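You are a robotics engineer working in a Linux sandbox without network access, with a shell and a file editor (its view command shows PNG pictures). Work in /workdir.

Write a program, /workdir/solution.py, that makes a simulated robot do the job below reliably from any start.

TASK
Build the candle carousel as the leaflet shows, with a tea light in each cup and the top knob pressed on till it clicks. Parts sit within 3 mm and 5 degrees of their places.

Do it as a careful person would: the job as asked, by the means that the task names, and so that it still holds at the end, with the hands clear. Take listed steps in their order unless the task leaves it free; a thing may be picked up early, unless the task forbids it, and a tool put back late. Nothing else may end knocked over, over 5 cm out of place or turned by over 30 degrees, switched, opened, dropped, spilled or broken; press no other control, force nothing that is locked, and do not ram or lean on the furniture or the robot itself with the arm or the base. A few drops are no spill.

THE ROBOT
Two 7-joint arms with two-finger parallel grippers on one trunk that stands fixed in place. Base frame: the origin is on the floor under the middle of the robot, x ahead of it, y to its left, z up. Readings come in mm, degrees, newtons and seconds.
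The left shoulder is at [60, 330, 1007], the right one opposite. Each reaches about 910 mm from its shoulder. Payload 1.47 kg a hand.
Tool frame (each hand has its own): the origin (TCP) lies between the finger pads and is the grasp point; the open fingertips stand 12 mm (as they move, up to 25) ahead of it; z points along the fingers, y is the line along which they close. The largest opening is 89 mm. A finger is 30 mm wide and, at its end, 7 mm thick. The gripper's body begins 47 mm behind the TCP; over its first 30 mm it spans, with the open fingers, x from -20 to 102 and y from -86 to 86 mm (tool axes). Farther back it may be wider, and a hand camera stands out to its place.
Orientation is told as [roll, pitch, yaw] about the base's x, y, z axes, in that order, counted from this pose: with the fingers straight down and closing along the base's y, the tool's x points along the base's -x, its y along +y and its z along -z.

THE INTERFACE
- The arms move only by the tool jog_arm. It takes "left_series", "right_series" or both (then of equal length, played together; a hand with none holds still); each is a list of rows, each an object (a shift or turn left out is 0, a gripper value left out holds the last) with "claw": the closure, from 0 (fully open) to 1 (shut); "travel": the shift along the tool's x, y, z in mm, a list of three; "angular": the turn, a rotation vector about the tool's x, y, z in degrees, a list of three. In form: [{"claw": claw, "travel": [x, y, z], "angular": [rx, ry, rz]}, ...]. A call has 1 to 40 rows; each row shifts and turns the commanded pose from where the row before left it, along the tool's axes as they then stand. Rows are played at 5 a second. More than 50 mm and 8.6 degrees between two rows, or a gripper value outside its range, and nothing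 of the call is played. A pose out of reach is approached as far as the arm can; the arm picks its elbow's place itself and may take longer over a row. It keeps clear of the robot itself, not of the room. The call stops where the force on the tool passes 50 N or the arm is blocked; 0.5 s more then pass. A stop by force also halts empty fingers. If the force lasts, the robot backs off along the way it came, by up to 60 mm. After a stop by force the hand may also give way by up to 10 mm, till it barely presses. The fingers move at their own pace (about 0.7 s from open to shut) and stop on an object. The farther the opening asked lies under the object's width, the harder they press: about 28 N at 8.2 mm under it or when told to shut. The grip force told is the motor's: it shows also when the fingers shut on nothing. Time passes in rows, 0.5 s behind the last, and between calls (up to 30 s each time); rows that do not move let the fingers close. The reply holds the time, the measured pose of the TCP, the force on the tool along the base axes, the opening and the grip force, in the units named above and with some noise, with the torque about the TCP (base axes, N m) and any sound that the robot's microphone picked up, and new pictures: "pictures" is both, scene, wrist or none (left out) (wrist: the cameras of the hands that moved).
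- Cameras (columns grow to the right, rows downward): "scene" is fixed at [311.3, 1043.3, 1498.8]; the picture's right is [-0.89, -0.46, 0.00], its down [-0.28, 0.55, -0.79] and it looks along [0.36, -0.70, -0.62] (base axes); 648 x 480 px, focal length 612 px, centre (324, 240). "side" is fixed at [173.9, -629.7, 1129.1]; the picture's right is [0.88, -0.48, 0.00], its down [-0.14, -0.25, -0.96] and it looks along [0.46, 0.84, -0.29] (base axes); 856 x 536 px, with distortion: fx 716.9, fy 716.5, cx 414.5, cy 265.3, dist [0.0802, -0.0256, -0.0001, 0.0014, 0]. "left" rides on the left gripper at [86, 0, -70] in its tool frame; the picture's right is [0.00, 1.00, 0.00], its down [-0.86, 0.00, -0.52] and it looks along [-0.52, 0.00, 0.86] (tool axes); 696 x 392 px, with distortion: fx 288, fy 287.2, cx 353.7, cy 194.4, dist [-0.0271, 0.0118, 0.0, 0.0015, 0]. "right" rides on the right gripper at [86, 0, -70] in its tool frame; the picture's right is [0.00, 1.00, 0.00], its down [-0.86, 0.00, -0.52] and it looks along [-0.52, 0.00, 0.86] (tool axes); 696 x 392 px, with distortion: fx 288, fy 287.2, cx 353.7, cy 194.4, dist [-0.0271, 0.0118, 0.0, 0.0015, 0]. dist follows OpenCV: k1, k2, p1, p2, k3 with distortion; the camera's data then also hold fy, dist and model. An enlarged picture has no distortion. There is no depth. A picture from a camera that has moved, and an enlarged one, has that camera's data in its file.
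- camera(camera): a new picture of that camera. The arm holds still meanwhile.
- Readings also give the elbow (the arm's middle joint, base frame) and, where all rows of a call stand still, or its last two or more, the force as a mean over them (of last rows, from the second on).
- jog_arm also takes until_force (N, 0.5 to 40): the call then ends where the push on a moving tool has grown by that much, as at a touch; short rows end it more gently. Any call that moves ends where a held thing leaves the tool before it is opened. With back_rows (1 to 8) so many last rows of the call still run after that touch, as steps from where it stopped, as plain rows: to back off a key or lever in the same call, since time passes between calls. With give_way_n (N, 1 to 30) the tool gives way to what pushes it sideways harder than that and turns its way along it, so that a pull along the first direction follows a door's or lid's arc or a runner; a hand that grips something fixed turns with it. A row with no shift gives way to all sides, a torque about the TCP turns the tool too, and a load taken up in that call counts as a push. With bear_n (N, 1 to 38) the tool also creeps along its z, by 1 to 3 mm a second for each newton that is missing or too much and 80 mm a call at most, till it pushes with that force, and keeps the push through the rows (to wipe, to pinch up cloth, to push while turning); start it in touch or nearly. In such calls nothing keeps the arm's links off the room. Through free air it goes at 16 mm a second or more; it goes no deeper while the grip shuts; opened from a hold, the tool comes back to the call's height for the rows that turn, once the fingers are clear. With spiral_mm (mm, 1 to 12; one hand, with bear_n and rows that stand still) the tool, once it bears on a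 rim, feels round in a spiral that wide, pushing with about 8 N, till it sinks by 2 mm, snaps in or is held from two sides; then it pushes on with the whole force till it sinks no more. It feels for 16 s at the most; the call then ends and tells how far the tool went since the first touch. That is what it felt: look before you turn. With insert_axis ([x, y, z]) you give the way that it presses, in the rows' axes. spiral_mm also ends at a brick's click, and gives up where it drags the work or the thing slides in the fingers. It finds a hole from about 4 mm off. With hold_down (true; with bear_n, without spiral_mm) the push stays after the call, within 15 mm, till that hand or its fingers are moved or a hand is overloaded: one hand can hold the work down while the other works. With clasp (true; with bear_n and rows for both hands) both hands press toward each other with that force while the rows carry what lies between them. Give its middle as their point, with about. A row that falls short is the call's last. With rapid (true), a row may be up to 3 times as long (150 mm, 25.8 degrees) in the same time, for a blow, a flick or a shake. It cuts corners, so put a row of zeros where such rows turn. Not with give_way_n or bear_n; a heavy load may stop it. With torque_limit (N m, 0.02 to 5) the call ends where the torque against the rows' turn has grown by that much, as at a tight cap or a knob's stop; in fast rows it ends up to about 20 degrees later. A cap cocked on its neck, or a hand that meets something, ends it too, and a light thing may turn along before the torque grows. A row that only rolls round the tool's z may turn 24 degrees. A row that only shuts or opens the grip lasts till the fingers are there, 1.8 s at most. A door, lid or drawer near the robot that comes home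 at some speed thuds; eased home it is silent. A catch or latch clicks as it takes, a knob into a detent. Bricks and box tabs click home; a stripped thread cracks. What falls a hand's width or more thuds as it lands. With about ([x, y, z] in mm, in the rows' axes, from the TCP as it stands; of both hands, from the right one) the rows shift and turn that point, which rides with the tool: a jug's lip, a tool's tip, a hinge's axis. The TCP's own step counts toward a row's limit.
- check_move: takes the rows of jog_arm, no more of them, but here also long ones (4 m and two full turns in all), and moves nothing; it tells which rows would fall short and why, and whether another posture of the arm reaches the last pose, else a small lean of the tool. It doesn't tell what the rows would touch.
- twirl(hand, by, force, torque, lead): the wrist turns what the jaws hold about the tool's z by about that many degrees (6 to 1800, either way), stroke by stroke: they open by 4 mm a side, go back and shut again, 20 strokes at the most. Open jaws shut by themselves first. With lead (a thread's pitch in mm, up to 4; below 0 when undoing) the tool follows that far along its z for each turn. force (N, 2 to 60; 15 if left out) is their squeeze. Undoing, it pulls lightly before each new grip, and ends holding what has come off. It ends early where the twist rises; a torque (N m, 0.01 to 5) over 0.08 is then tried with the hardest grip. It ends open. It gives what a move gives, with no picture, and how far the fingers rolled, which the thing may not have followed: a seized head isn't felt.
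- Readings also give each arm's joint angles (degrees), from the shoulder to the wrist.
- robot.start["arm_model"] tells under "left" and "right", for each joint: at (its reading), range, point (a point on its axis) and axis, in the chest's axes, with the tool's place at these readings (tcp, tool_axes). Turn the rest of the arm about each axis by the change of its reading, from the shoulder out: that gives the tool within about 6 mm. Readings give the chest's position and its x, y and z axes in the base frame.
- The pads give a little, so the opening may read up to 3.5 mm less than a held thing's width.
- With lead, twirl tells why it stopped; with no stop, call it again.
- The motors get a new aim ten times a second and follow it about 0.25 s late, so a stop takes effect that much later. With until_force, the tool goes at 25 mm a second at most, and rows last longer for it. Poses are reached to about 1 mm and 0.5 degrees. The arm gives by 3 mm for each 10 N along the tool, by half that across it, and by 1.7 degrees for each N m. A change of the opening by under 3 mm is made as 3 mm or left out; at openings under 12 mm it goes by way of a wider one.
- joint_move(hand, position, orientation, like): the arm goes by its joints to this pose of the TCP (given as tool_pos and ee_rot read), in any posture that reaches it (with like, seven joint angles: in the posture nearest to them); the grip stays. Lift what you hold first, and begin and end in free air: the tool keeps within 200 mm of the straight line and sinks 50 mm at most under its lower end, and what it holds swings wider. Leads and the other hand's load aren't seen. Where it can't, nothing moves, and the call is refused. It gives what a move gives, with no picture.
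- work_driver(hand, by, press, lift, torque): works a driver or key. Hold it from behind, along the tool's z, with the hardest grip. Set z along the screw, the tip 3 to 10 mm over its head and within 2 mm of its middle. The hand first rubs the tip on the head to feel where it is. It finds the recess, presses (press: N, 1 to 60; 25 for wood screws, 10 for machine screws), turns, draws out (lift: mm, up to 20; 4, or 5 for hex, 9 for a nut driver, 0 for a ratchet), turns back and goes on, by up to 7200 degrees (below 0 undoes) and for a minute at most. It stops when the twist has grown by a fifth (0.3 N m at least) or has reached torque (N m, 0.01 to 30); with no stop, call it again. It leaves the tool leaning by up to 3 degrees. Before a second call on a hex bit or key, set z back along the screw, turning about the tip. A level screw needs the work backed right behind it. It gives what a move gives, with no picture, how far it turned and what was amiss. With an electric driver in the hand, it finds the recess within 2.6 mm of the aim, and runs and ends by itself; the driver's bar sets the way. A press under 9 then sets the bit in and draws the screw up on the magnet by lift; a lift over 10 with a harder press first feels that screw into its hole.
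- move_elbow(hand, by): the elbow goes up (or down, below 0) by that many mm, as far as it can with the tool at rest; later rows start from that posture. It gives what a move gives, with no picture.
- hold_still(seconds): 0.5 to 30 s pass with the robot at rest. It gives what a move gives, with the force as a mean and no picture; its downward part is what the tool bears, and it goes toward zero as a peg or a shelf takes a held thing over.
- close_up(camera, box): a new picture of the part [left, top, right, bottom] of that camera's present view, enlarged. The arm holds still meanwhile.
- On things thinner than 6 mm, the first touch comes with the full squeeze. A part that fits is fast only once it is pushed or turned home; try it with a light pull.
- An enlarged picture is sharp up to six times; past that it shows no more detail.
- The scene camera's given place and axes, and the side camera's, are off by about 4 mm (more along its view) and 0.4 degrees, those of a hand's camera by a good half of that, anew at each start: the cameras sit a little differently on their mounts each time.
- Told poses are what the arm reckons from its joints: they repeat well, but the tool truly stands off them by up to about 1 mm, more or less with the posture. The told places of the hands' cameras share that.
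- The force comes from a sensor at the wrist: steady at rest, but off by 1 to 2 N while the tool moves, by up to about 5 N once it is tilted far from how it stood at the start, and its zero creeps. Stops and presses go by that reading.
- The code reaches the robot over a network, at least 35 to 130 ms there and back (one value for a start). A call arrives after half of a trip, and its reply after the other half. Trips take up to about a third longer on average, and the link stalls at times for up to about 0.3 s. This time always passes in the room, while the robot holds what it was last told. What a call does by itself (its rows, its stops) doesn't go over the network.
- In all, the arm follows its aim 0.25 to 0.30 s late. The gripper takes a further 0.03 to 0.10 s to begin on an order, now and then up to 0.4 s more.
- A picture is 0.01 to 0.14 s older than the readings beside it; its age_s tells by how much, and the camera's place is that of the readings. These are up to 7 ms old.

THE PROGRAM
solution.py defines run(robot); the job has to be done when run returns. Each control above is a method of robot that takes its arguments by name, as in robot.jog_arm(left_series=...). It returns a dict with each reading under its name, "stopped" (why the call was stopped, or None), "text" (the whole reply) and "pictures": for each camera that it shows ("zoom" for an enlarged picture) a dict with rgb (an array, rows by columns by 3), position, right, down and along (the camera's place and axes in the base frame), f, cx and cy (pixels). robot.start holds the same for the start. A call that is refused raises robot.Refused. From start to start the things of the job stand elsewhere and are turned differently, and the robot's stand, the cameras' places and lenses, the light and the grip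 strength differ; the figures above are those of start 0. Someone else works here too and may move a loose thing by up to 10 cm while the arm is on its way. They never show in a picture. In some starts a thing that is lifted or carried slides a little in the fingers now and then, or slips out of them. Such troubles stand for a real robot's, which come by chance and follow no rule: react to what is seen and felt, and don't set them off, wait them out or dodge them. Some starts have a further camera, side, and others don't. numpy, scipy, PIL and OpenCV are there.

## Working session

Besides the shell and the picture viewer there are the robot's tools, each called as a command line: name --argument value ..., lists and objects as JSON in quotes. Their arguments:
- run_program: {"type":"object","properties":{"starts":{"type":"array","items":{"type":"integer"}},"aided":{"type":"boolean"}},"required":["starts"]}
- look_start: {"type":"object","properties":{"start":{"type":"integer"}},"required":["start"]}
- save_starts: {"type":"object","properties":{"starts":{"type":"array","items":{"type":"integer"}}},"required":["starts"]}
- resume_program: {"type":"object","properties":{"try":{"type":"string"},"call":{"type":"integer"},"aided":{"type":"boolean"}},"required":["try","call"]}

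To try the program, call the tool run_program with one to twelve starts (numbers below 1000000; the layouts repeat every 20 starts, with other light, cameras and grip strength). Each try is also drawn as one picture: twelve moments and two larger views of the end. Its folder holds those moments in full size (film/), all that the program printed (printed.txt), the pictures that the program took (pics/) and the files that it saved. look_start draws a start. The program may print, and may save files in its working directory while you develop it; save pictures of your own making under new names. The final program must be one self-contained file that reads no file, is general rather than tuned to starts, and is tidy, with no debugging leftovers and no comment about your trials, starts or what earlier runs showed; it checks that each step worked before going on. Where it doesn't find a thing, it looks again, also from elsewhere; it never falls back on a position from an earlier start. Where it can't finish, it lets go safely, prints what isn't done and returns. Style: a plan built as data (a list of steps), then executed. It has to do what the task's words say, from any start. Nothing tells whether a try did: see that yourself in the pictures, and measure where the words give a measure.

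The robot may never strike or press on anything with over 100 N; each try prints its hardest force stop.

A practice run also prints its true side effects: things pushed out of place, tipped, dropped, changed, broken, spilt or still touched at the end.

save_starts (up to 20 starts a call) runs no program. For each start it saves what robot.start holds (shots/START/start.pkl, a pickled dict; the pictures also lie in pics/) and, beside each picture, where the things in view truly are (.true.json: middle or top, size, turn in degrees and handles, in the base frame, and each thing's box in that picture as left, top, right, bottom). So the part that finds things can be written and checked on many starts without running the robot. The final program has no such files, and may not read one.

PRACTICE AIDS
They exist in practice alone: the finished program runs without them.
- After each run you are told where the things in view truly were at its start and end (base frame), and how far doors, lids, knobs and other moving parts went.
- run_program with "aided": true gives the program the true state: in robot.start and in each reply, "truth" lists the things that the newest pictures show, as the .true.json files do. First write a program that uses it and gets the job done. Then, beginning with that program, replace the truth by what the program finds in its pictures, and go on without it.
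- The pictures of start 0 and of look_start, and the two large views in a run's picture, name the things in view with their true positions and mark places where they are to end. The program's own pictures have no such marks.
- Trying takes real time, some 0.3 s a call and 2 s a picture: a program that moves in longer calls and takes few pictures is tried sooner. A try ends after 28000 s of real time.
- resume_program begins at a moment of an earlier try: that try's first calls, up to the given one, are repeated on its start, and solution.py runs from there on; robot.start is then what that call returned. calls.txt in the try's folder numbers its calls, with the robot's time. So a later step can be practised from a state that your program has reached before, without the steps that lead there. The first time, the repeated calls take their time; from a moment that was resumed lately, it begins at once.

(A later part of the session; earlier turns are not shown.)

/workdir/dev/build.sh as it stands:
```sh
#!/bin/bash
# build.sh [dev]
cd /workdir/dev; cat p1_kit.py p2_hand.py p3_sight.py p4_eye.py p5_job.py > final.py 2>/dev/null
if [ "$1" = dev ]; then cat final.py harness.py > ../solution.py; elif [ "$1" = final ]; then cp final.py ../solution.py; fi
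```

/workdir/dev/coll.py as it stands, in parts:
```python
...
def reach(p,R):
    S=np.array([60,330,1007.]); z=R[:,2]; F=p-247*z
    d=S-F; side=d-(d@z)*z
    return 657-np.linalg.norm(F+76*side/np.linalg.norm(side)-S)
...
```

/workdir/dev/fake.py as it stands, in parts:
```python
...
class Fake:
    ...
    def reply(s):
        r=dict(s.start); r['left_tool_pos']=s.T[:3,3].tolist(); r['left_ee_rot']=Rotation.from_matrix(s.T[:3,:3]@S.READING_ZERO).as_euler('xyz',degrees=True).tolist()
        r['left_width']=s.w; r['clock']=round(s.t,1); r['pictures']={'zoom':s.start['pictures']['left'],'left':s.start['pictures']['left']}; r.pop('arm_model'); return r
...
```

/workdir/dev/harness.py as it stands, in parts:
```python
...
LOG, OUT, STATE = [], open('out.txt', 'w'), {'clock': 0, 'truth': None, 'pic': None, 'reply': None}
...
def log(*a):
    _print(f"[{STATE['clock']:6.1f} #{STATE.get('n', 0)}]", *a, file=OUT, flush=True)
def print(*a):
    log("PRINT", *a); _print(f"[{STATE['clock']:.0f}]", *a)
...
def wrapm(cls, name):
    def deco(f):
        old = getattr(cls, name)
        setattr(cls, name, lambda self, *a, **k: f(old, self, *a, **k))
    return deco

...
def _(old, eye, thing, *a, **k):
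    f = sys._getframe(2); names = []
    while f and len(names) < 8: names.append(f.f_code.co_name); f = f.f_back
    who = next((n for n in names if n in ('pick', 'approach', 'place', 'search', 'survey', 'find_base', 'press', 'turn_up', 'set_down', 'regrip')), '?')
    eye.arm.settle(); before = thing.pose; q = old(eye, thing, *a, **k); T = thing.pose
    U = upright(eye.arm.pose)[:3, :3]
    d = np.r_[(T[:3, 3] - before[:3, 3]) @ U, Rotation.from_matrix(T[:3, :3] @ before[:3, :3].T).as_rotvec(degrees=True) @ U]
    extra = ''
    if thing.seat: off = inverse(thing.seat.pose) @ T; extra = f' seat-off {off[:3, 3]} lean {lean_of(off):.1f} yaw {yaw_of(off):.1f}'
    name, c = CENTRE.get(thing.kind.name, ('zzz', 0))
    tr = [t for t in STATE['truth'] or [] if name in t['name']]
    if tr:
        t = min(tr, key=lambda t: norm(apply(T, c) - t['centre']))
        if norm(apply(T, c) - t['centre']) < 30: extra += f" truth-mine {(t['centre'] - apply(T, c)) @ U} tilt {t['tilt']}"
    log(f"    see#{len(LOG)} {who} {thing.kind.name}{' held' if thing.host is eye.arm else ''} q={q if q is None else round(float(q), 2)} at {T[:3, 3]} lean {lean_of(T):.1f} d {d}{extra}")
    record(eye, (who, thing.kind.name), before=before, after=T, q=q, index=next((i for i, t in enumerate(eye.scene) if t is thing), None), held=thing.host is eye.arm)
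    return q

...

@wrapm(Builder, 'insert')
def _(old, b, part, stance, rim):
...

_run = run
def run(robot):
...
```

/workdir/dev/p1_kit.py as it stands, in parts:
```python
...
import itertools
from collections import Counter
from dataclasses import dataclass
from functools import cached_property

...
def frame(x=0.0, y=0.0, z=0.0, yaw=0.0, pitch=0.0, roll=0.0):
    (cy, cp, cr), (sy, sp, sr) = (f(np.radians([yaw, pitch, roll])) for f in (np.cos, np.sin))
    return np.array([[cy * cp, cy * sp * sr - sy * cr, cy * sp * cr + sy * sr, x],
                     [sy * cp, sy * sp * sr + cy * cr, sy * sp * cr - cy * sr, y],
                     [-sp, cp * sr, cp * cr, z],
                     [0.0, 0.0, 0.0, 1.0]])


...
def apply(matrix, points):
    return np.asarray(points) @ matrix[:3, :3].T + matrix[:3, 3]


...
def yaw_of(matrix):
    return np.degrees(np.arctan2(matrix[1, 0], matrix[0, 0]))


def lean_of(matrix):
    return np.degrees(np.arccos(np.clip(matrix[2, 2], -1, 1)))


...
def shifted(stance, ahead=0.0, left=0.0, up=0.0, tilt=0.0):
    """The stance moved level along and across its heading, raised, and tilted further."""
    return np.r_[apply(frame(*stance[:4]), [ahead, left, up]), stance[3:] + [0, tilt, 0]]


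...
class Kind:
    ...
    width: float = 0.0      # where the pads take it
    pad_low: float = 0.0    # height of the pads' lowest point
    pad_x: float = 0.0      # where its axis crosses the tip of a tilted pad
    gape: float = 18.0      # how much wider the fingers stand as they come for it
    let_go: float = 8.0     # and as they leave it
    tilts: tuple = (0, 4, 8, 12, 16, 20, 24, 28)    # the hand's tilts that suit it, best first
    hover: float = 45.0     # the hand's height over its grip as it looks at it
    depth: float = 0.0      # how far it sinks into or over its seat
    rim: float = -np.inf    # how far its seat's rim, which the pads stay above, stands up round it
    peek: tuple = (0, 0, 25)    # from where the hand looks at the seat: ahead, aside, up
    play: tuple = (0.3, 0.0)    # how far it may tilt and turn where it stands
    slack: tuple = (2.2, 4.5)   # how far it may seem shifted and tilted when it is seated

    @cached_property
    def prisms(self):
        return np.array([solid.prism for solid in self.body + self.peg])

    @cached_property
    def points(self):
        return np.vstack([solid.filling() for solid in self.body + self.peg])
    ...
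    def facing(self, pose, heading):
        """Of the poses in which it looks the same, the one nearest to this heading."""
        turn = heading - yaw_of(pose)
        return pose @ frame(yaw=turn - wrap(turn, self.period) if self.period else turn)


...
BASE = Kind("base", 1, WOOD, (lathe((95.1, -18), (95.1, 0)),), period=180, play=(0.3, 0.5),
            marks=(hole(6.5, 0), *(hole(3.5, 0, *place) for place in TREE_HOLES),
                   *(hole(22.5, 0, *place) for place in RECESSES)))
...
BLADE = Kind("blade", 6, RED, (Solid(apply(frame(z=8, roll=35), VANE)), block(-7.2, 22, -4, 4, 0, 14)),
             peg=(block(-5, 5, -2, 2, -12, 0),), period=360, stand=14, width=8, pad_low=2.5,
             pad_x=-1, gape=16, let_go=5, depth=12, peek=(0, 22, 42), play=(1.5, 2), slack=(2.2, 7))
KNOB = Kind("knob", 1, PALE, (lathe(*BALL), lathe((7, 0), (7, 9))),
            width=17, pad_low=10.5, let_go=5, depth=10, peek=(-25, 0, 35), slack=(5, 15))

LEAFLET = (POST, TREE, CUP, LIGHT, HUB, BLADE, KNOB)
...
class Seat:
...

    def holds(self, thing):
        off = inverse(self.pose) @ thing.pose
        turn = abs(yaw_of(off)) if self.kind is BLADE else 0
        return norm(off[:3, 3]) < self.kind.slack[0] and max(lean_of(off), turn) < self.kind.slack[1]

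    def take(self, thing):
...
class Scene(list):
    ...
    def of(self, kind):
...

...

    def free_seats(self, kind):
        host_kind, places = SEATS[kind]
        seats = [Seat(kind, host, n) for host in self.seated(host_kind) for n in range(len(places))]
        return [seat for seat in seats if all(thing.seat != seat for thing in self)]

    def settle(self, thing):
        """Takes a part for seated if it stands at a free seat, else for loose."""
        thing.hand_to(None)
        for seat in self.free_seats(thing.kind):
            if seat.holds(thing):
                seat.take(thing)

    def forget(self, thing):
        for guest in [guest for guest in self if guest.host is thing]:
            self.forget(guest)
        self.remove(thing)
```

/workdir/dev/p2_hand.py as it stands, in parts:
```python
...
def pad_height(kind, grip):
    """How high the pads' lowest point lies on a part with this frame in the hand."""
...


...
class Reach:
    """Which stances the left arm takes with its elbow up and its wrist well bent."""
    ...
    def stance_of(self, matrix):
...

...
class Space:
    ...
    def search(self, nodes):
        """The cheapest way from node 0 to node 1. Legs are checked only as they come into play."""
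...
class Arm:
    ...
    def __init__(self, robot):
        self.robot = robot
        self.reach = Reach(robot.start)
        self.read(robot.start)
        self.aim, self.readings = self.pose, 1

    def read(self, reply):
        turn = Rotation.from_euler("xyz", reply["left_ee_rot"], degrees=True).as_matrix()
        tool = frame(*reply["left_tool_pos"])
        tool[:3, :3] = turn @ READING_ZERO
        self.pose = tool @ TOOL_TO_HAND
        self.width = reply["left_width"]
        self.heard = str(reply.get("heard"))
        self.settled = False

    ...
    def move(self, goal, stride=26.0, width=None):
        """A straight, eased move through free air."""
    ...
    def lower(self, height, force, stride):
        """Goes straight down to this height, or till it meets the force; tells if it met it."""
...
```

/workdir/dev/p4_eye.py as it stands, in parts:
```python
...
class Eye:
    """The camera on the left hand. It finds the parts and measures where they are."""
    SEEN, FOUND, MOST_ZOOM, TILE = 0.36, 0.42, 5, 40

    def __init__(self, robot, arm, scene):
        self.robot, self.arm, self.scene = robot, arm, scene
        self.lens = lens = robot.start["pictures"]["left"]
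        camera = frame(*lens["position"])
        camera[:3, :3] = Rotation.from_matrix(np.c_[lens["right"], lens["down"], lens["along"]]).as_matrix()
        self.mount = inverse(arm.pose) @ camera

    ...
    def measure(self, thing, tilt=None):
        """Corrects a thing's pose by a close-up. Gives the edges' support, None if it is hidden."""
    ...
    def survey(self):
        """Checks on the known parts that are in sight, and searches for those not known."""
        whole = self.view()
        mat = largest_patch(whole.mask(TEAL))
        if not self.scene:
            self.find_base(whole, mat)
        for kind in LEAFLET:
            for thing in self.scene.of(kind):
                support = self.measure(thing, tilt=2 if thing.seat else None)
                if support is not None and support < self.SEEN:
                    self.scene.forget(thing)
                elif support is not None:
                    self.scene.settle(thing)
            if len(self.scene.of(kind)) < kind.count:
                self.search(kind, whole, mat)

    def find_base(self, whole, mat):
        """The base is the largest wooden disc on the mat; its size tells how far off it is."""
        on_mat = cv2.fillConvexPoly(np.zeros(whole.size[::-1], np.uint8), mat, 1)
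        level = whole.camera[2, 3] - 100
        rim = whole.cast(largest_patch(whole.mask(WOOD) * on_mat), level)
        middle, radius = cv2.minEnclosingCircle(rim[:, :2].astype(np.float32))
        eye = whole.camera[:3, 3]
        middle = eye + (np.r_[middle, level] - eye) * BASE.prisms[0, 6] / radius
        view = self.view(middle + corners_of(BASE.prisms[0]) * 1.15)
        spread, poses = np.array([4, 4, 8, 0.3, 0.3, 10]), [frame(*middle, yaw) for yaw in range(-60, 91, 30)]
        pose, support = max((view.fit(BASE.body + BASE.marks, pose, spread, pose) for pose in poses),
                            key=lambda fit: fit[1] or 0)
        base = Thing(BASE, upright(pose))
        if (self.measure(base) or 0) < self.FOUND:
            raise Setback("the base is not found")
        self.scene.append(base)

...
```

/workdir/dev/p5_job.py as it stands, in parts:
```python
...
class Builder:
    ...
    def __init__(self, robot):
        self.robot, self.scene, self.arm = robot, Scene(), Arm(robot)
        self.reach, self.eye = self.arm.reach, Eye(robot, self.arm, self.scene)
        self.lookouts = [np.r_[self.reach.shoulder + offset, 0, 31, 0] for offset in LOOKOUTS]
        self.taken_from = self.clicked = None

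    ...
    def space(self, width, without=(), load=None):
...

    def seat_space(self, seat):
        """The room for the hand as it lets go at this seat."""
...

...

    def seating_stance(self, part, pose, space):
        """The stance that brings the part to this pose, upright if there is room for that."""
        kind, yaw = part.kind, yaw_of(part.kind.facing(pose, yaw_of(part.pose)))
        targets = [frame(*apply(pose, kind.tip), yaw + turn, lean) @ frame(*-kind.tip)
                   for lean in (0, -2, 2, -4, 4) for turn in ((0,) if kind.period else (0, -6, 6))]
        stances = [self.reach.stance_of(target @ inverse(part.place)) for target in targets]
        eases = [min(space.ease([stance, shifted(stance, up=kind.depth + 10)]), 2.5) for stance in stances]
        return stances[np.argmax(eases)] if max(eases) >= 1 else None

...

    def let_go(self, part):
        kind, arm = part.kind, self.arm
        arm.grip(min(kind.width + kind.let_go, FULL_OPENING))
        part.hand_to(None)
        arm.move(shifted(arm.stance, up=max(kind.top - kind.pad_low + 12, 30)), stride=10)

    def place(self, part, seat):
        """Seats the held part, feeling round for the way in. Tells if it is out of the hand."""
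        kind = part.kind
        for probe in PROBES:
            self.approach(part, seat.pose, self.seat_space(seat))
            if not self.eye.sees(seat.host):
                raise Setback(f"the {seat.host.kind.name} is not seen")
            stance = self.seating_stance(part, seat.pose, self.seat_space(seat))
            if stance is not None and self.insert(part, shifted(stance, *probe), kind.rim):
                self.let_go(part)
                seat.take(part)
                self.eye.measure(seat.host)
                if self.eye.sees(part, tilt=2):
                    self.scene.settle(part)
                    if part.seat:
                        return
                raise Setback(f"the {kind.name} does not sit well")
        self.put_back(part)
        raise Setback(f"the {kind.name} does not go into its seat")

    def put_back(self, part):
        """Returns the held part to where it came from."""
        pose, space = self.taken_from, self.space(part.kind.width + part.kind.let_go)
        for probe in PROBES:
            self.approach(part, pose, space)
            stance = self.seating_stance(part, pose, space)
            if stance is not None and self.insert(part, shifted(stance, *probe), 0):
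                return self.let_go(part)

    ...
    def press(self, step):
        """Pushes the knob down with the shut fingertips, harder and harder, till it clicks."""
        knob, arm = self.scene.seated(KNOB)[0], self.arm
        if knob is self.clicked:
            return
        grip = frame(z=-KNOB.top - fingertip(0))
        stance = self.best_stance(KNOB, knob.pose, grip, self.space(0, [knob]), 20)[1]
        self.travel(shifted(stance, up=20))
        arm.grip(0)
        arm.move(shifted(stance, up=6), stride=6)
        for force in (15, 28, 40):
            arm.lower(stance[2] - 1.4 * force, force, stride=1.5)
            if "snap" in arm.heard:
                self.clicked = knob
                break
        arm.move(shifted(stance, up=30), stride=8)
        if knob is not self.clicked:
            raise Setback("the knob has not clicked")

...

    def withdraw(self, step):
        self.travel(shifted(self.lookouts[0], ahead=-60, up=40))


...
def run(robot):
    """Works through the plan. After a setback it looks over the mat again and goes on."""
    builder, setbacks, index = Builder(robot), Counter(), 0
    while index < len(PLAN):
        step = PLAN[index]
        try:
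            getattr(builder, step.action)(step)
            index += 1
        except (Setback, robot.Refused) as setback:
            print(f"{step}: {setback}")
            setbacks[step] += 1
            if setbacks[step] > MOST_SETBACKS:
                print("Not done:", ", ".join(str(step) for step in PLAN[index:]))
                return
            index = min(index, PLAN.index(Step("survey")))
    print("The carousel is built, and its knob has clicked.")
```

View /tmp/a.png

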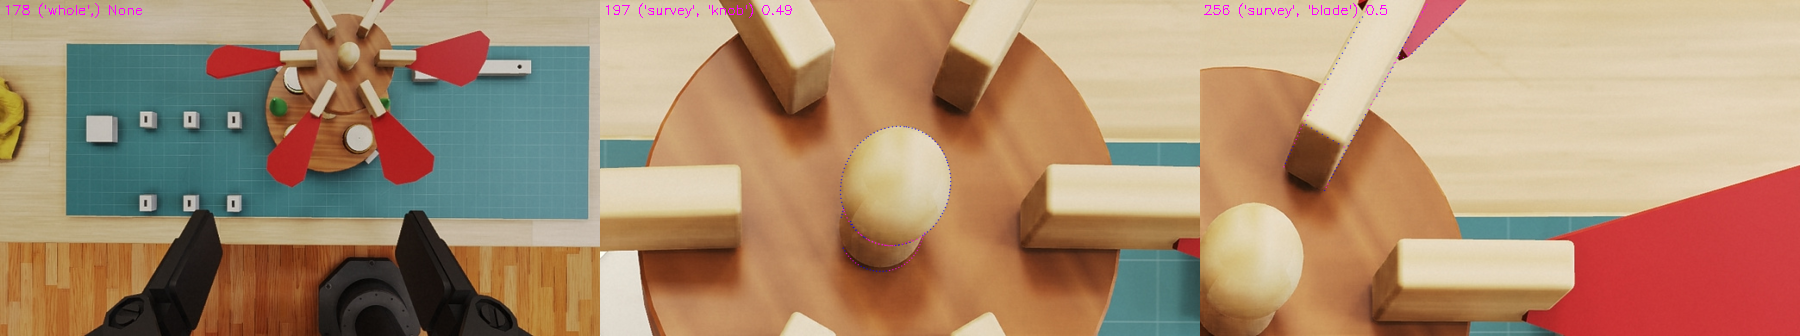

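```bash
cd /workdir/runs; for s in 20 24 25; do echo == $s; awk '/PICK knob/{p=1} p' 017_start$s/out.txt | grep "see#.*\(survey\|search\)" | grep -v None | head -24 | sed -E 's/^.*see#//; s/ d \[[^]]*\]//' | cut -c1-170; done
```

```text
== 20
160 survey tree q=0.59 at [725.5 322.7 744.2] lean 0.2 seat-off [ 0.7 -0.9  0.1] lean 0.2 yaw 0.0 truth-mine [-0.5  1.2 -0.7] tilt 0
165 survey cup q=0.73 at [680.9 203.6 740.3] lean 0.2 seat-off [ 0.2 -0.6  0.8] lean 0.1 yaw -0.0 truth-mine [ 0.1  1.4 -1.8] tilt 0
168 survey tea light q=0.6 at [771.6 293.6 740.5] lean 1.6 seat-off [ 0.4 -0.9 -0.6] lean 1.4 yaw 0.0 truth-mine [-0.7  1.3 -0.5] tilt 0
169 survey tea light q=0.86 at [681.8 203.2 742.3] lean 1.0 seat-off [ 1.1 -1.1  1.3] lean 0.9 yaw -0.0 truth-mine [-0.7  0.7 -2.3] tilt 0
170 survey hub q=0.68 at [724.8 249.2 899.7] lean 1.0 seat-off [-0.2 -0.1 -0.1] lean 1.2 yaw -58.7 truth-mine [ 0.1  0.9 -0.7] tilt 0
171 survey blade q=0.56 at [698.  263.5 913.1] lean 2.4 seat-off [ 0.4  0.5 -0.7] lean 2.4 yaw 0.6 truth-mine [-0.2  0.8 -0.5] tilt 3
172 survey blade q=0.69 at [699.3 232.7 913. ] lean 3.0 seat-off [ 0.7  0.8 -1. ] lean 3.2 yaw 0.2 truth-mine [0.1 0.4 0. ] tilt 3
175 survey blade q=0.63 at [723.9 278.5 913.6] lean 1.7 seat-off [-1.   0.2 -0.1] lean 1.6 yaw 0.6 truth-mine [ 0.7  1.4 -1.9] tilt 3
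176 survey blade q=0.49 at [726.4 218.9 913.4] lean 2.4 seat-off [ 0.7  0.5 -0.6] lean 2.6 yaw 0.3
177 survey knob q=0.44 at [724.  248.7 916.4] lean 3.9
180 survey tree q=0.56 at [725.3 322.8 744.2] lean 0.2 seat-off [ 0.5 -0.8  0.1] lean 0.1 yaw 0.0 truth-mine [-0.3  1.2 -0.7] tilt 0
185 survey cup q=0.73 at [680.8 203.5 740.4] lean 0.3 seat-off [ 0.  -0.7  0.9] lean 0.2 yaw 0.0 truth-mine [ 0.2  1.4 -1.9] tilt 0
188 survey tea light q=0.6 at [771.1 293.6 741. ] lean 1.9 seat-off [-0.1 -0.8 -0. ] lean 1.7 yaw 0.0 truth-mine [-0.3  1.3 -1. ] tilt 0
189 survey tea light q=0.86 at [681.7 203.1 742.4] lean 1.1 seat-off [ 0.9 -1.2  1.5] lean 1.1 yaw 0.0 truth-mine [-0.6  0.8 -2.4] tilt 0
190 survey hub q=0.69 at [724.8 249.3 900.1] lean 1.1 seat-off [-0.3 -0.1  0.3] lean 1.2 yaw -59.5 truth-mine [ 0.1  0.8 -1.1] tilt 0
191 survey blade q=0.56 at [697.9 263.4 913.2] lean 2.2 seat-off [ 0.4  1.  -0.6] lean 2.1 yaw 1.5 truth-mine [-0.1  0.  -0.8] tilt 3
192 survey blade q=0.68 at [699.4 232.5 913. ] lean 2.9 seat-off [ 0.7  1.4 -0.9] lean 3.1 yaw 1.1 truth-mine [-0.   0.7 -0.2] tilt 3
195 survey blade q=0.64 at [724.1 278.8 913.4] lean 1.8 seat-off [-0.7  0.4 -0.3] lean 1.7 yaw 1.8 truth-mine [ 0.8  1.2 -1.6] tilt 3
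196 survey blade q=0.49 at [726.4 218.7 913.4] lean 2.5 seat-off [ 0.9  0.9 -0.6] lean 2.7 yaw 1.4
197 survey knob q=0.59 at [725.1 249.  915.1] lean 0.3 seat-off [ 0.4 -0.4  1.3] lean 0.2 yaw -0.0
== 24
180 survey tree q=0.57 at [724.6 323.  743.8] lean 0.2 seat-off [-0.5 -1.2  0.1] lean 0.3 yaw 0.0 truth-mine [ 0.4  1.  -0.3] tilt 0
184 survey cup q=0.71 at [679.9 203.2 740.2] lean 0.5 seat-off [-0.7 -1.7  0.9] lean 0.8 yaw 0.0 truth-mine [ 1.2  0.8 -1.7] tilt 0
186 survey tea light q=0.85 at [680.1 203.  742.1] lean 0.7 seat-off [-0.5 -2.   1.3] lean 0.7 yaw 0.0 truth-mine [ 0.9  0.9 -2.1] tilt 0
189 survey tea light q=0.65 at [770.1 293.4 740.6] lean 0.4 seat-off [-0.4 -1.2 -0.2] lean 0.1 yaw -0.0 truth-mine [ 0.9  1.5 -0.6] tilt 0
190 survey hub q=0.65 at [724.3 249.2 899.6] lean 1.3 seat-off [-0.4  0.1 -0.2] lean 1.3 yaw -60.4 truth-mine [ 0.5  0.9 -0.6] tilt 0
191 survey blade q=0.68 at [698.4 233.6 912.8] lean 2.7 seat-off [ 0.8  0.6 -1.1] lean 3.0 yaw 0.4 truth-mine [ 0.6  0.6 -0.1] tilt 3
192 survey blade q=0.55 at [698.2 264.4 913.1] lean 2.3 seat-off [ 0.5  0.4 -0.7] lean 2.4 yaw 0.9 truth-mine [ 0.1 -0.  -0.6] tilt 3
193 survey blade q=0.53 at [752.8 264.2 909.9] lean 2.8 seat-off [ 1.6 -1.1 -3.7] lean 2.5 yaw 1.2
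194 survey blade q=0.63 at [724.4 278.6 913.6] lean 1.8 seat-off [-0.9  0.4 -0.1] lean 1.8 yaw 1.6 truth-mine [ 0.6  1.4 -1.6] tilt 3
195 survey blade q=0.51 at [724.9 219.1 913.4] lean 2.4 seat-off [ 0.4  0.2 -0.5] lean 2.6 yaw 0.6
196 survey blade q=0.5 at [750.8 234.3 913.8] lean 3.6 seat-off [ 0.1 -0.1  0. ] lean 3.7 yaw 1.4 truth-mine [ 0.9  0.2 -0.7] tilt 3
197 survey knob q=0.49 at [723.5 249.2 914.8] lean 3.9
200 survey tree q=0.57 at [724.6 323.  743.9] lean 0.2 seat-off [-0.5 -1.2  0.1] lean 0.3 yaw -0.0 truth-mine [ 0.4  1.  -0.4] tilt 0
201 survey tree q=0.67 at [724.8 174.5 744.1] lean 0.1 seat-off [-0.9 -1.7 -0. ] lean 0.3 yaw 0.0 truth-mine [ 0.2  1.5 -0.6] tilt 0
204 survey cup q=0.8 at [679.8 203.3 739.8] lean 0.3 seat-off [-0.8 -1.7  0.6] lean 0.2 yaw 0.0 truth-mine [ 1.2  0.8 -1.3] tilt 0
206 survey tea light q=0.87 at [680.  203.1 742.6] lean 0.7 truth-mine [ 1.   0.8 -2.6] tilt 0
209 survey tea light q=0.68 at [769.9 293.5 740.4] lean 1.0 seat-off [-0.6 -1.1 -0.5] lean 1.0 yaw 0.0 truth-mine [ 1.   1.5 -0.4] tilt 0
210 survey hub q=0.66 at [724.3 249.2 899.7] lean 1.3 seat-off [-0.5  0.1 -0. ] lean 1.3 yaw -60.3 truth-mine [ 0.6  0.9 -0.7] tilt 0
211 survey blade q=0.68 at [698.4 233.6 912.9] lean 2.7 seat-off [ 0.7  0.5 -1. ] lean 3.0 yaw 0.4 truth-mine [ 0.6  0.6 -0.1] tilt 3
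212 survey blade q=0.55 at [698.2 264.4 913. ] lean 2.2 seat-off [ 0.5  0.4 -0.8] lean 2.3 yaw 0.8 truth-mine [ 0.1 -0.  -0.6] tilt 3
213 survey blade q=0.55 at [753.  264.3 909.7] lean 3.0
214 survey blade q=0.63 at [724.4 278.6 913.6] lean 2.0 seat-off [-0.8  0.4 -0.1] lean 1.9 yaw 1.5 truth-mine [ 0.6  1.3 -1.5] tilt 3
215 survey blade q=0.51 at [724.9 219.  913.3] lean 2.3 seat-off [ 0.4  0.2 -0.6] lean 2.5 yaw 0.6
216 survey blade q=0.51 at [750.8 234.2 913.7] lean 3.6 seat-off [ 0.1 -0.1 -0. ] lean 3.7 yaw 1.4 truth-mine [ 0.8  0.3 -0.7] tilt 3
== 25
159 survey tree q=0.57 at [725.6 323.6 743.9] lean 0.0 seat-off [ 0.1 -0.   0. ] lean 0.3 yaw -0.0 truth-mine [-0.6  0.4 -0.4] tilt 0
164 survey cup q=0.76 at [681.  203.9 740.1] lean 0.6 seat-off [-0.1 -0.5  1.4] lean 0.9 yaw 0.0 truth-mine [ 0.   1.  -1.6] tilt 0
166 survey tea light q=0.85 at [681.7 203.8 741.6] lean 1.4 seat-off [ 0.6 -0.6  1.5] lean 1.6 yaw -0.0 truth-mine [ 0.4  1.  -1.6] tilt 0
168 survey tea light q=0.71 at [771.5 294.4 740.9] lean 1.0 seat-off [0.1 0.3 0. ] lean 0.8 yaw -0.0 truth-mine [ 0.4  0.6 -0.9] tilt 0
169 survey hub q=0.66 at [725.1 249.5 899.4] lean 1.2 seat-off [-0.2  0.2 -0.4] lean 1.3 yaw -56.3 truth-mine [-0.3  0.6 -0.4] tilt 0
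170 survey blade q=0.69 at [700.3 232.  912.8] lean 3.2 seat-off [ 0.5  0.4 -1. ] lean 3.2 yaw 0.3 truth-mine [0.2 0.5 0.3] tilt 3
171 survey blade q=0.58 at [697.8 262.7 913.1] lean 2.3 seat-off [ 0.6  0.2 -0.7] lean 2.2 yaw 0.6 truth-mine [ 0.7  1.  -0.5] tilt 3
172 survey blade q=0.5 at [727.6 219.4 913.3] lean 2.6 seat-off [ 0.1  0.2 -0.5] lean 2.7 yaw 0.5
173 survey blade q=0.49 at [750.4 266.2 913.1] lean 2.1 seat-off [ 0.1 -0.2 -0.7] lean 2.0 yaw 0.7
174 survey blade q=0.6 at [723.  279.  913.5] lean 1.8 seat-off [-0.3  0.3 -0.3] lean 1.7 yaw 1.9 truth-mine [ 0.9  1.1 -1.5] tilt 3
175 survey blade q=0.48 at [752.7 236.5 914.5] lean 2.0 seat-off [0.2 0.4 0.6] lean 2.1 yaw 0.2 truth-mine [ 0.1  1.2 -2.7] tilt 3
176 survey knob q=0.45 at [724.2 249.3 915.7] lean 4.0
179 survey tree q=0.59 at [725.5 323.9 743.9] lean 0.1 seat-off [0.1 0.2 0.1] lean 0.3 yaw -0.0 truth-mine [-0.5  0.1 -0.4] tilt 0
184 survey cup q=0.75 at [681.1 204.1 739.7] lean 0.9 seat-off [-0.  -0.3  1.1] lean 1.2 yaw -0.0 truth-mine [ 0.   0.9 -1.2] tilt 0
186 survey tea light q=0.86 at [681.8 204.  741.6] lean 1.4 seat-off [ 0.7 -0.4  1.5] lean 1.6 yaw -0.0 truth-mine [ 0.3  0.8 -1.6] tilt 0
188 survey tea light q=0.72 at [771.1 294.3 740.6] lean 1.9 seat-off [-0.2  0.2 -0.2] lean 1.8 yaw 0.0 truth-mine [ 0.6  0.6 -0.6] tilt 0
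189 survey hub q=0.67 at [725.  249.7 899.6] lean 1.3 seat-off [-0.2  0.5 -0.2] lean 1.4 yaw -56.3 truth-mine [-0.1  0.4 -0.6] tilt 0
190 survey blade q=0.7 at [700.3 232.1 912.8] lean 3.2 seat-off [ 0.5  0.4 -1. ] lean 3.2 yaw 0.3 truth-mine [0.2 0.4 0.3] tilt 3
191 survey blade q=0.57 at [697.7 262.8 913.1] lean 2.2 seat-off [ 0.7  0.  -0.6] lean 2.0 yaw 0.6 truth-mine [ 0.7  0.8 -0.7] tilt 3
192 survey blade q=0.5 at [727.6 219.5 913.2] lean 2.7 seat-off [ 0.   0.1 -0.7] lean 2.7 yaw 0.6
193 survey blade q=0.48 at [750.5 266.2 912.8] lean 2.0 seat-off [ 0.2 -0.1 -1. ] lean 2.0 yaw 0.8
194 survey blade q=0.61 at [722.9 279.1 913.6] lean 1.7 seat-off [-0.3  0.4 -0.2] lean 1.6 yaw 1.9 truth-mine [ 1.1  1.1 -1.7] tilt 3
195 survey blade q=0.5 at [752.5 236.7 914.4] lean 2.3 seat-off [-0.   0.5  0.5] lean 2.4 yaw 0.6 truth-mine [ 0.1  0.8 -2.3] tilt 3
196 survey knob q=0.55 at [725.1 249.6 914.6] lean 0.5 seat-off [-0.3  0.   0.8] lean 0.6 yaw 0.0
```

```bash
cd /workdir/dev; cat > summ.py <<'E'
import sys,re,glob,collections,numpy as np
S=collections.defaultdict(list); P=collections.defaultdict(list); Q=collections.defaultdict(list)
for f in sorted(sum([glob.glob(f'/workdir/runs/{a}*/out.txt') for a in sys.argv[1:]],[])):
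    r=f.split('/')[-2]
    for l in open(f):
        m=re.search(r'INSERT (.*?) \[',l)
        if m: kind=m.group(1); cur=[]; S[kind].append(cur)
        m=re.search(r'lower (\d+) N met (\w+) z \S+ gap (\S+)',l)
        if m and 'cur' in dir() and cur is not None: cur.append(float(m.group(3)))
        if 'JAMMED' in l: cur.append('J'); cur=None
        if 'INSERTED' in l: cur=None
        m=re.search(r'see#\d+ (\w+) (.*?) q=(\S+)',l)
        if m and m.group(3)!='None' and m.group(1)!='search': Q[m.group(1),m.group(2)].append(float(m.group(3)))
        m=re.search(r'see#\d+ place (.*?) q=.*seat-off \[(.*?)\] lean (\S+) yaw (\S+)',l)
        if m: P[m.group(1)].append([*map(float,m.group(2).split()),float(m.group(3)),float(m.group(4))])
        if 'PRINT' in l or 'STOPPED' in l or 'thud' in l or 'Traceback' in l: print(r,l.strip()[:150])
np.set_printoptions(precision=1,suppress=True)
for k,v in S.items():
    first=[c[0] for c in v if c]
    print(k,len(v),'jams',sum('J' in c for c in v),'second',sum(len(c)>1 for c in v),'gap',np.percentile([c[-1] for c in v if c and 'J' not in c],[0,50,100]),[c for c in v if len(c)>1][:14])
for k,v in P.items():
    v=np.array(v); print('placed',k,len(v),'med',np.median(v,0),'max',np.abs(v).max(0), 'norm max',round(np.linalg.norm(v[:,:3],axis=1).max(),1))
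print('; '.join(f"{k[0]} {k[1]} {np.min(v):.2f}/{np.percentile(v,10):.2f}" for k,v in sorted(Q.items())))
E
python summ.py 017 | grep -v PRINT
```

```text
017_start22 [ 805.0 #549]       HEARD thud
017_start22 [ 806.8 #550]       HEARD thud, thud, thud, thud
post 7 jams 0 second 0 gap [0.4 0.8 1.1] []
tree 16 jams 2 second 3 gap [-0.1  0.6  1.1] [[10.0, 10.0, 'J'], [9.2, 5.0, 'J'], [5.9, 1.1]]
cup 24 jams 0 second 6 gap [-0.3  0.6  2.1] [[1.6, 1.4], [1.7, 1.7], [1.9, 0.8], [2.1, 2.1], [2.7, 1.4], [1.7, 1.7]]
tea light 24 jams 0 second 2 gap [0.8 1.6 2.8] [[10.1, 1.5], [10.0, 0.8]]
hub 6 jams 0 second 0 gap [-0.8 -0.6 -0.1] []
blade 36 jams 0 second 0 gap [-1.6 -0.2  1. ] []
knob 6 jams 0 second 6 gap [-5.3  2.   2.9] [[3.3, 2.2], [2.8, 1.9], [3.1, -5.3], [3.1, 2.5], [3.3, 1.0], [3.4, 2.9]]
placed post 19 med [-0.3  0.2  0.6  0.2  0. ] max [1.2 1.3 1.2 0.5 0. ] norm max 1.9
placed tree 14 med [0.1 0.1 0.6 0.2 0. ] max [0.4 0.3 0.9 0.3 0. ] norm max 1.0
placed cup 72 med [0.5 0.  0.5 0.1 0. ] max [1.6 2.1 1.4 1.1 0. ] norm max 2.6
placed tea light 24 med [ 0.5 -0.1  0.6  0.2  0. ] max [0.8 0.6 0.7 1.  0. ] norm max 1.1
placed hub 88 med [  0.2   0.   -0.8   0.6 -58.7] max [ 1.4  1.5  2.   1.6 60.9] norm max 2.0
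placed blade 36 med [ 0.6 -0.1 -0.1  2.  -0.1] max [1.2 0.9 1.  3.6 1.4] norm max 1.5
placed knob 3 med [0.  0.  0.1 0.6 0. ] max [1.6 0.3 2.1 1.  0. ] norm max 2.1
approach blade held 0.52/0.54; approach cup held 0.51/0.53; approach hub held 0.60/0.60; approach knob held 0.53/0.55; approach post held 0.63/0.63; approach tea light held 0.66/0.66; approach tree held 0.56/0.57; find_base base 0.75/0.76; pick blade 0.61/0.63; pick blade held 0.60/0.61; pick cup 0.02/0.60; pick cup held 0.56/0.59; pick hub 0.73/0.74; pick hub held 0.67/0.67; pick knob 0.64/0.64; pick knob held 0.62/0.62; pick post 0.60/0.61; pick post held 0.60/0.60; pick tea light 0.65/0.66; pick tea light held 0.61/0.62; pick tree 0.51/0.52; pick tree held 0.57/0.57; place base 0.67/0.73; place blade 0.56/0.58; place cup 0.52/0.54; place hub 0.11/0.56; place knob 0.25/0.30; place post 0.66/0.66; place tea light 0.71/0.73; place tree 0.58/0.58; survey blade 0.48/0.50; survey cup 0.08/0.63; survey hub 0.11/0.65; survey knob 0.44/0.47; survey post 0.08/0.19; survey tea light 0.52/0.61; survey tree 0.56/0.57
```

```bash
cd /workdir/dev; python - <<'E'
s=open('p1_kit.py').read()
s=s.replace("slack: tuple = (2.2, 4.5)","slack: tuple = (2.5, 4.5)").replace("slack=(2.2, 7)","slack=(2.5, 7)")
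s=s.replace("depth=10, peek=(-25, 0, 35), slack=(5, 15))","depth=10, rim=15, peek=(-25, 0, 35), slack=(6.5, 15))")
s=s.replace("    rim: float = -np.inf    # how far its seat's rim, which the pads stay above, stands up round it","    rim: float = -np.inf    # height of what stands round its seat; the pads stay above that")
s=s.replace('''    def holds(self, thing):
        off = inverse(self.pose) @ thing.pose
        turn = abs(yaw_of(off)) if self.kind is BLADE else 0
        return norm(off[:3, 3]) < self.kind.slack[0] and max(lean_of(off), turn) < self.kind.slack[1]
''','''    def holds(self, thing, leeway):
        off, (shift, angle) = inverse(self.pose) @ thing.pose, self.kind.slack
        turn = abs(yaw_of(off)) if self.kind is BLADE else 0
        return norm(off[:3, 3]) < shift + leeway and max(lean_of(off), turn) < angle
''')
s=s.replace("def settle(self, thing):","def settle(self, thing, leeway=0.0):").replace("if seat.holds(thing):","if seat.holds(thing, leeway):")
s=s.replace('''        for guest in [guest for guest in self if guest.host is thing]:
            self.forget(guest)
''','''        for guest in self.guests(thing):
            self.forget(guest)
''')
s=s.replace('''    def free_seats(self, kind):''','''    def guests(self, host):
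        return [thing for thing in self if thing.host is host]

    def free_seats(self, kind):''')
open('p1_kit.py','w').write(s)

s=open('p2_hand.py').read()
s=s.replace('''        self.heard = str(reply.get("heard"))
''','''        self.clicked |= "snap" in str(reply.get("heard"))
''')
s=s.replace('''        self.reach = Reach(robot.start)
''','''        self.reach, self.clicked = Reach(robot.start), False
''')
open('p2_hand.py','w').write(s)

s=open('p4_eye.py').read()
a=s.index("        for kind in LEAFLET:\n            for thing in self.scene.of(kind):")
b=s.index("    def find_base(self")
s=s[:a]+'''        else:
            self.check()
        for kind in LEAFLET:
            if len(self.scene.of(kind)) < kind.count:
                self.search(kind, whole, mat)

    def check(self):
        """Forgets the parts that are gone. A part on which another is seen to sit is still there."""
        self.measure(self.scene.of(BASE)[0])
        parts = [thing for kind in LEAFLET for thing in self.scene.of(kind)]
        supports = {part: self.measure(part, tilt=2 if part.seat else None) for part in parts}
        borne_out = set()
        for part in reversed(parts):
            if part not in borne_out and supports[part] is not None and supports[part] < self.SEEN:
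                self.scene.forget(part)
            elif part not in borne_out and supports[part] is not None and part.seat:
                self.scene.settle(part, self.LEEWAY)
            if part in borne_out or (supports[part] or 0) >= self.SEEN:
                borne_out.add(part.host)

'''+s[b:]
s=s.replace("SEEN, FOUND, MOST_ZOOM, TILE = 0.36, 0.42, 5, 40","SEEN, FOUND, MOST_ZOOM, TILE, LEEWAY = 0.36, 0.42, 5, 40, 3.0")
s=s.replace("                self.scene.settle(thing)\n\n\n","                self.scene.settle(thing, self.LEEWAY)\n\n\n")
open('p4_eye.py','w').write(s)

s=open('p5_job.py').read()
s=s.replace("self.taken_from = self.clicked = None","self.taken_from = None")
a=s.index("    def seating_stance(self")
b=s.index("    def let_go(self")
s=s[:a]+'''    def seating_stance(self, part, pose, space, fall):
        """The stance that brings the part to this pose, upright if there is room for that."""
        kind, options = part.kind, []
        yaw = yaw_of(kind.facing(pose, yaw_of(part.pose)))
        for lean, turn in itertools.product((0, -2, 2, -4, 4), (0,) if kind.period else (0, -6, 6)):
            target = frame(*apply(pose, kind.tip), yaw + turn, lean) @ frame(*-kind.tip)
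            stance = self.reach.stance_of(target @ inverse(part.place))
            ease = space.ease([shifted(stance, up=up) for up in (fall, 15, 30)])
            if ease >= 1:
                options.append((min(ease, 2.5) - abs(lean) / 3 - abs(turn) / 30, stance))
        return max(options, key=lambda option: option[0])[1] if options else None

    def insert(self, part, pose, space, rim, probe):
        """Lowers the part to this pose and tells if it went in; if not, lifts it off again.

        Where the pads would meet the rim round it, the part is left to fall the last bit."""
        kind, arm = part.kind, self.arm
        fall = max(0, rim + 0.3 - pad_height(kind, part.place))
        stance = self.seating_stance(part, pose, space, fall)
        if stance is None:
            return False
        entry = shifted(stance, *probe, up=kind.depth + 3)
        arm.move(shifted(entry, up=7), stride=10)
        arm.move(entry, stride=4)
        for force in (5, 10):
            arm.lower(stance[2] + (fall or -force - 4), force, stride=1.5)
            if arm.height - stance[2] < fall + 1.5:
                return True
        if arm.height - stance[2] < kind.depth / 2:
            return True
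        arm.move(shifted(entry, up=7), stride=4)
        return False

'''+s[b:]
s=s.replace('''            stance = self.seating_stance(part, seat.pose, self.seat_space(seat))
            if stance is not None and self.insert(part, shifted(stance, *probe), kind.rim):
''','''            if self.insert(part, seat.pose, self.seat_space(seat), kind.rim, probe):
''')
s=s.replace('''            stance = self.seating_stance(part, pose, space)
            if stance is not None and self.insert(part, shifted(stance, *probe), 0):
''','''            if self.insert(part, pose, space, 0, probe):
''')
s=s.replace("        if knob is self.clicked:\n            return\n","        if arm.clicked:\n            return\n")
s=s.replace('''            arm.lower(stance[2] - 1.4 * force, force, stride=1.5)
            if "snap" in arm.heard:
                self.clicked = knob
                break
''','''            if not arm.clicked:
                arm.lower(stance[2] - 1.4 * force, force, stride=force / 10)
''')
s=s.replace("        if knob is not self.clicked:","        if not arm.clicked:")
s=s.replace('''    def withdraw(self, step):
''','''    def withdraw(self, step=None):
        if self.held:
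            self.put_back(self.held)
''')
s=s.replace('''                return
            index = min''','''                with suppress(Setback, robot.Refused):
                    builder.withdraw()
                return
            index = min''')
open('p5_job.py','w').write(s)
s=open('p1_kit.py').read()
s=s.replace("from collections import Counter\n","from collections import Counter\nfrom contextlib import suppress\n")
open('p1_kit.py','w').write(s)

s=open('harness.py').read()
a=s.index("@wrapm(Builder, 'insert')"); b=s.index("_run = run")
s=s[:a]+'''@wrapm(Builder, 'seating_stance')
def _(old, b, part, *a):
    stance = old(b, part, *a)
    if stance is not None: STATE['home'] = stance[2]
    log('  INSERT', part.kind.name, stance if stance is not None else '[no room]', 'pad', round(pad_height(part.kind, part.place), 1)); return stance

@wrapm(Builder, 'insert')
def _(old, b, part, *a):
    ok = old(b, part, *a); STATE.pop('home', None)
    log('  INSERTED' if ok else '  JAMMED', part.kind.name); return ok

'''+s[b:]
s=s.replace("'search', 'survey',","'search', 'check', 'survey',")
open('harness.py','w').write(s)
E
./build.sh dev; python -c "
import sys; sys.path.insert(0,'/workdir'); import solution"; rm -f out.txt
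```

```text
(no output)
```

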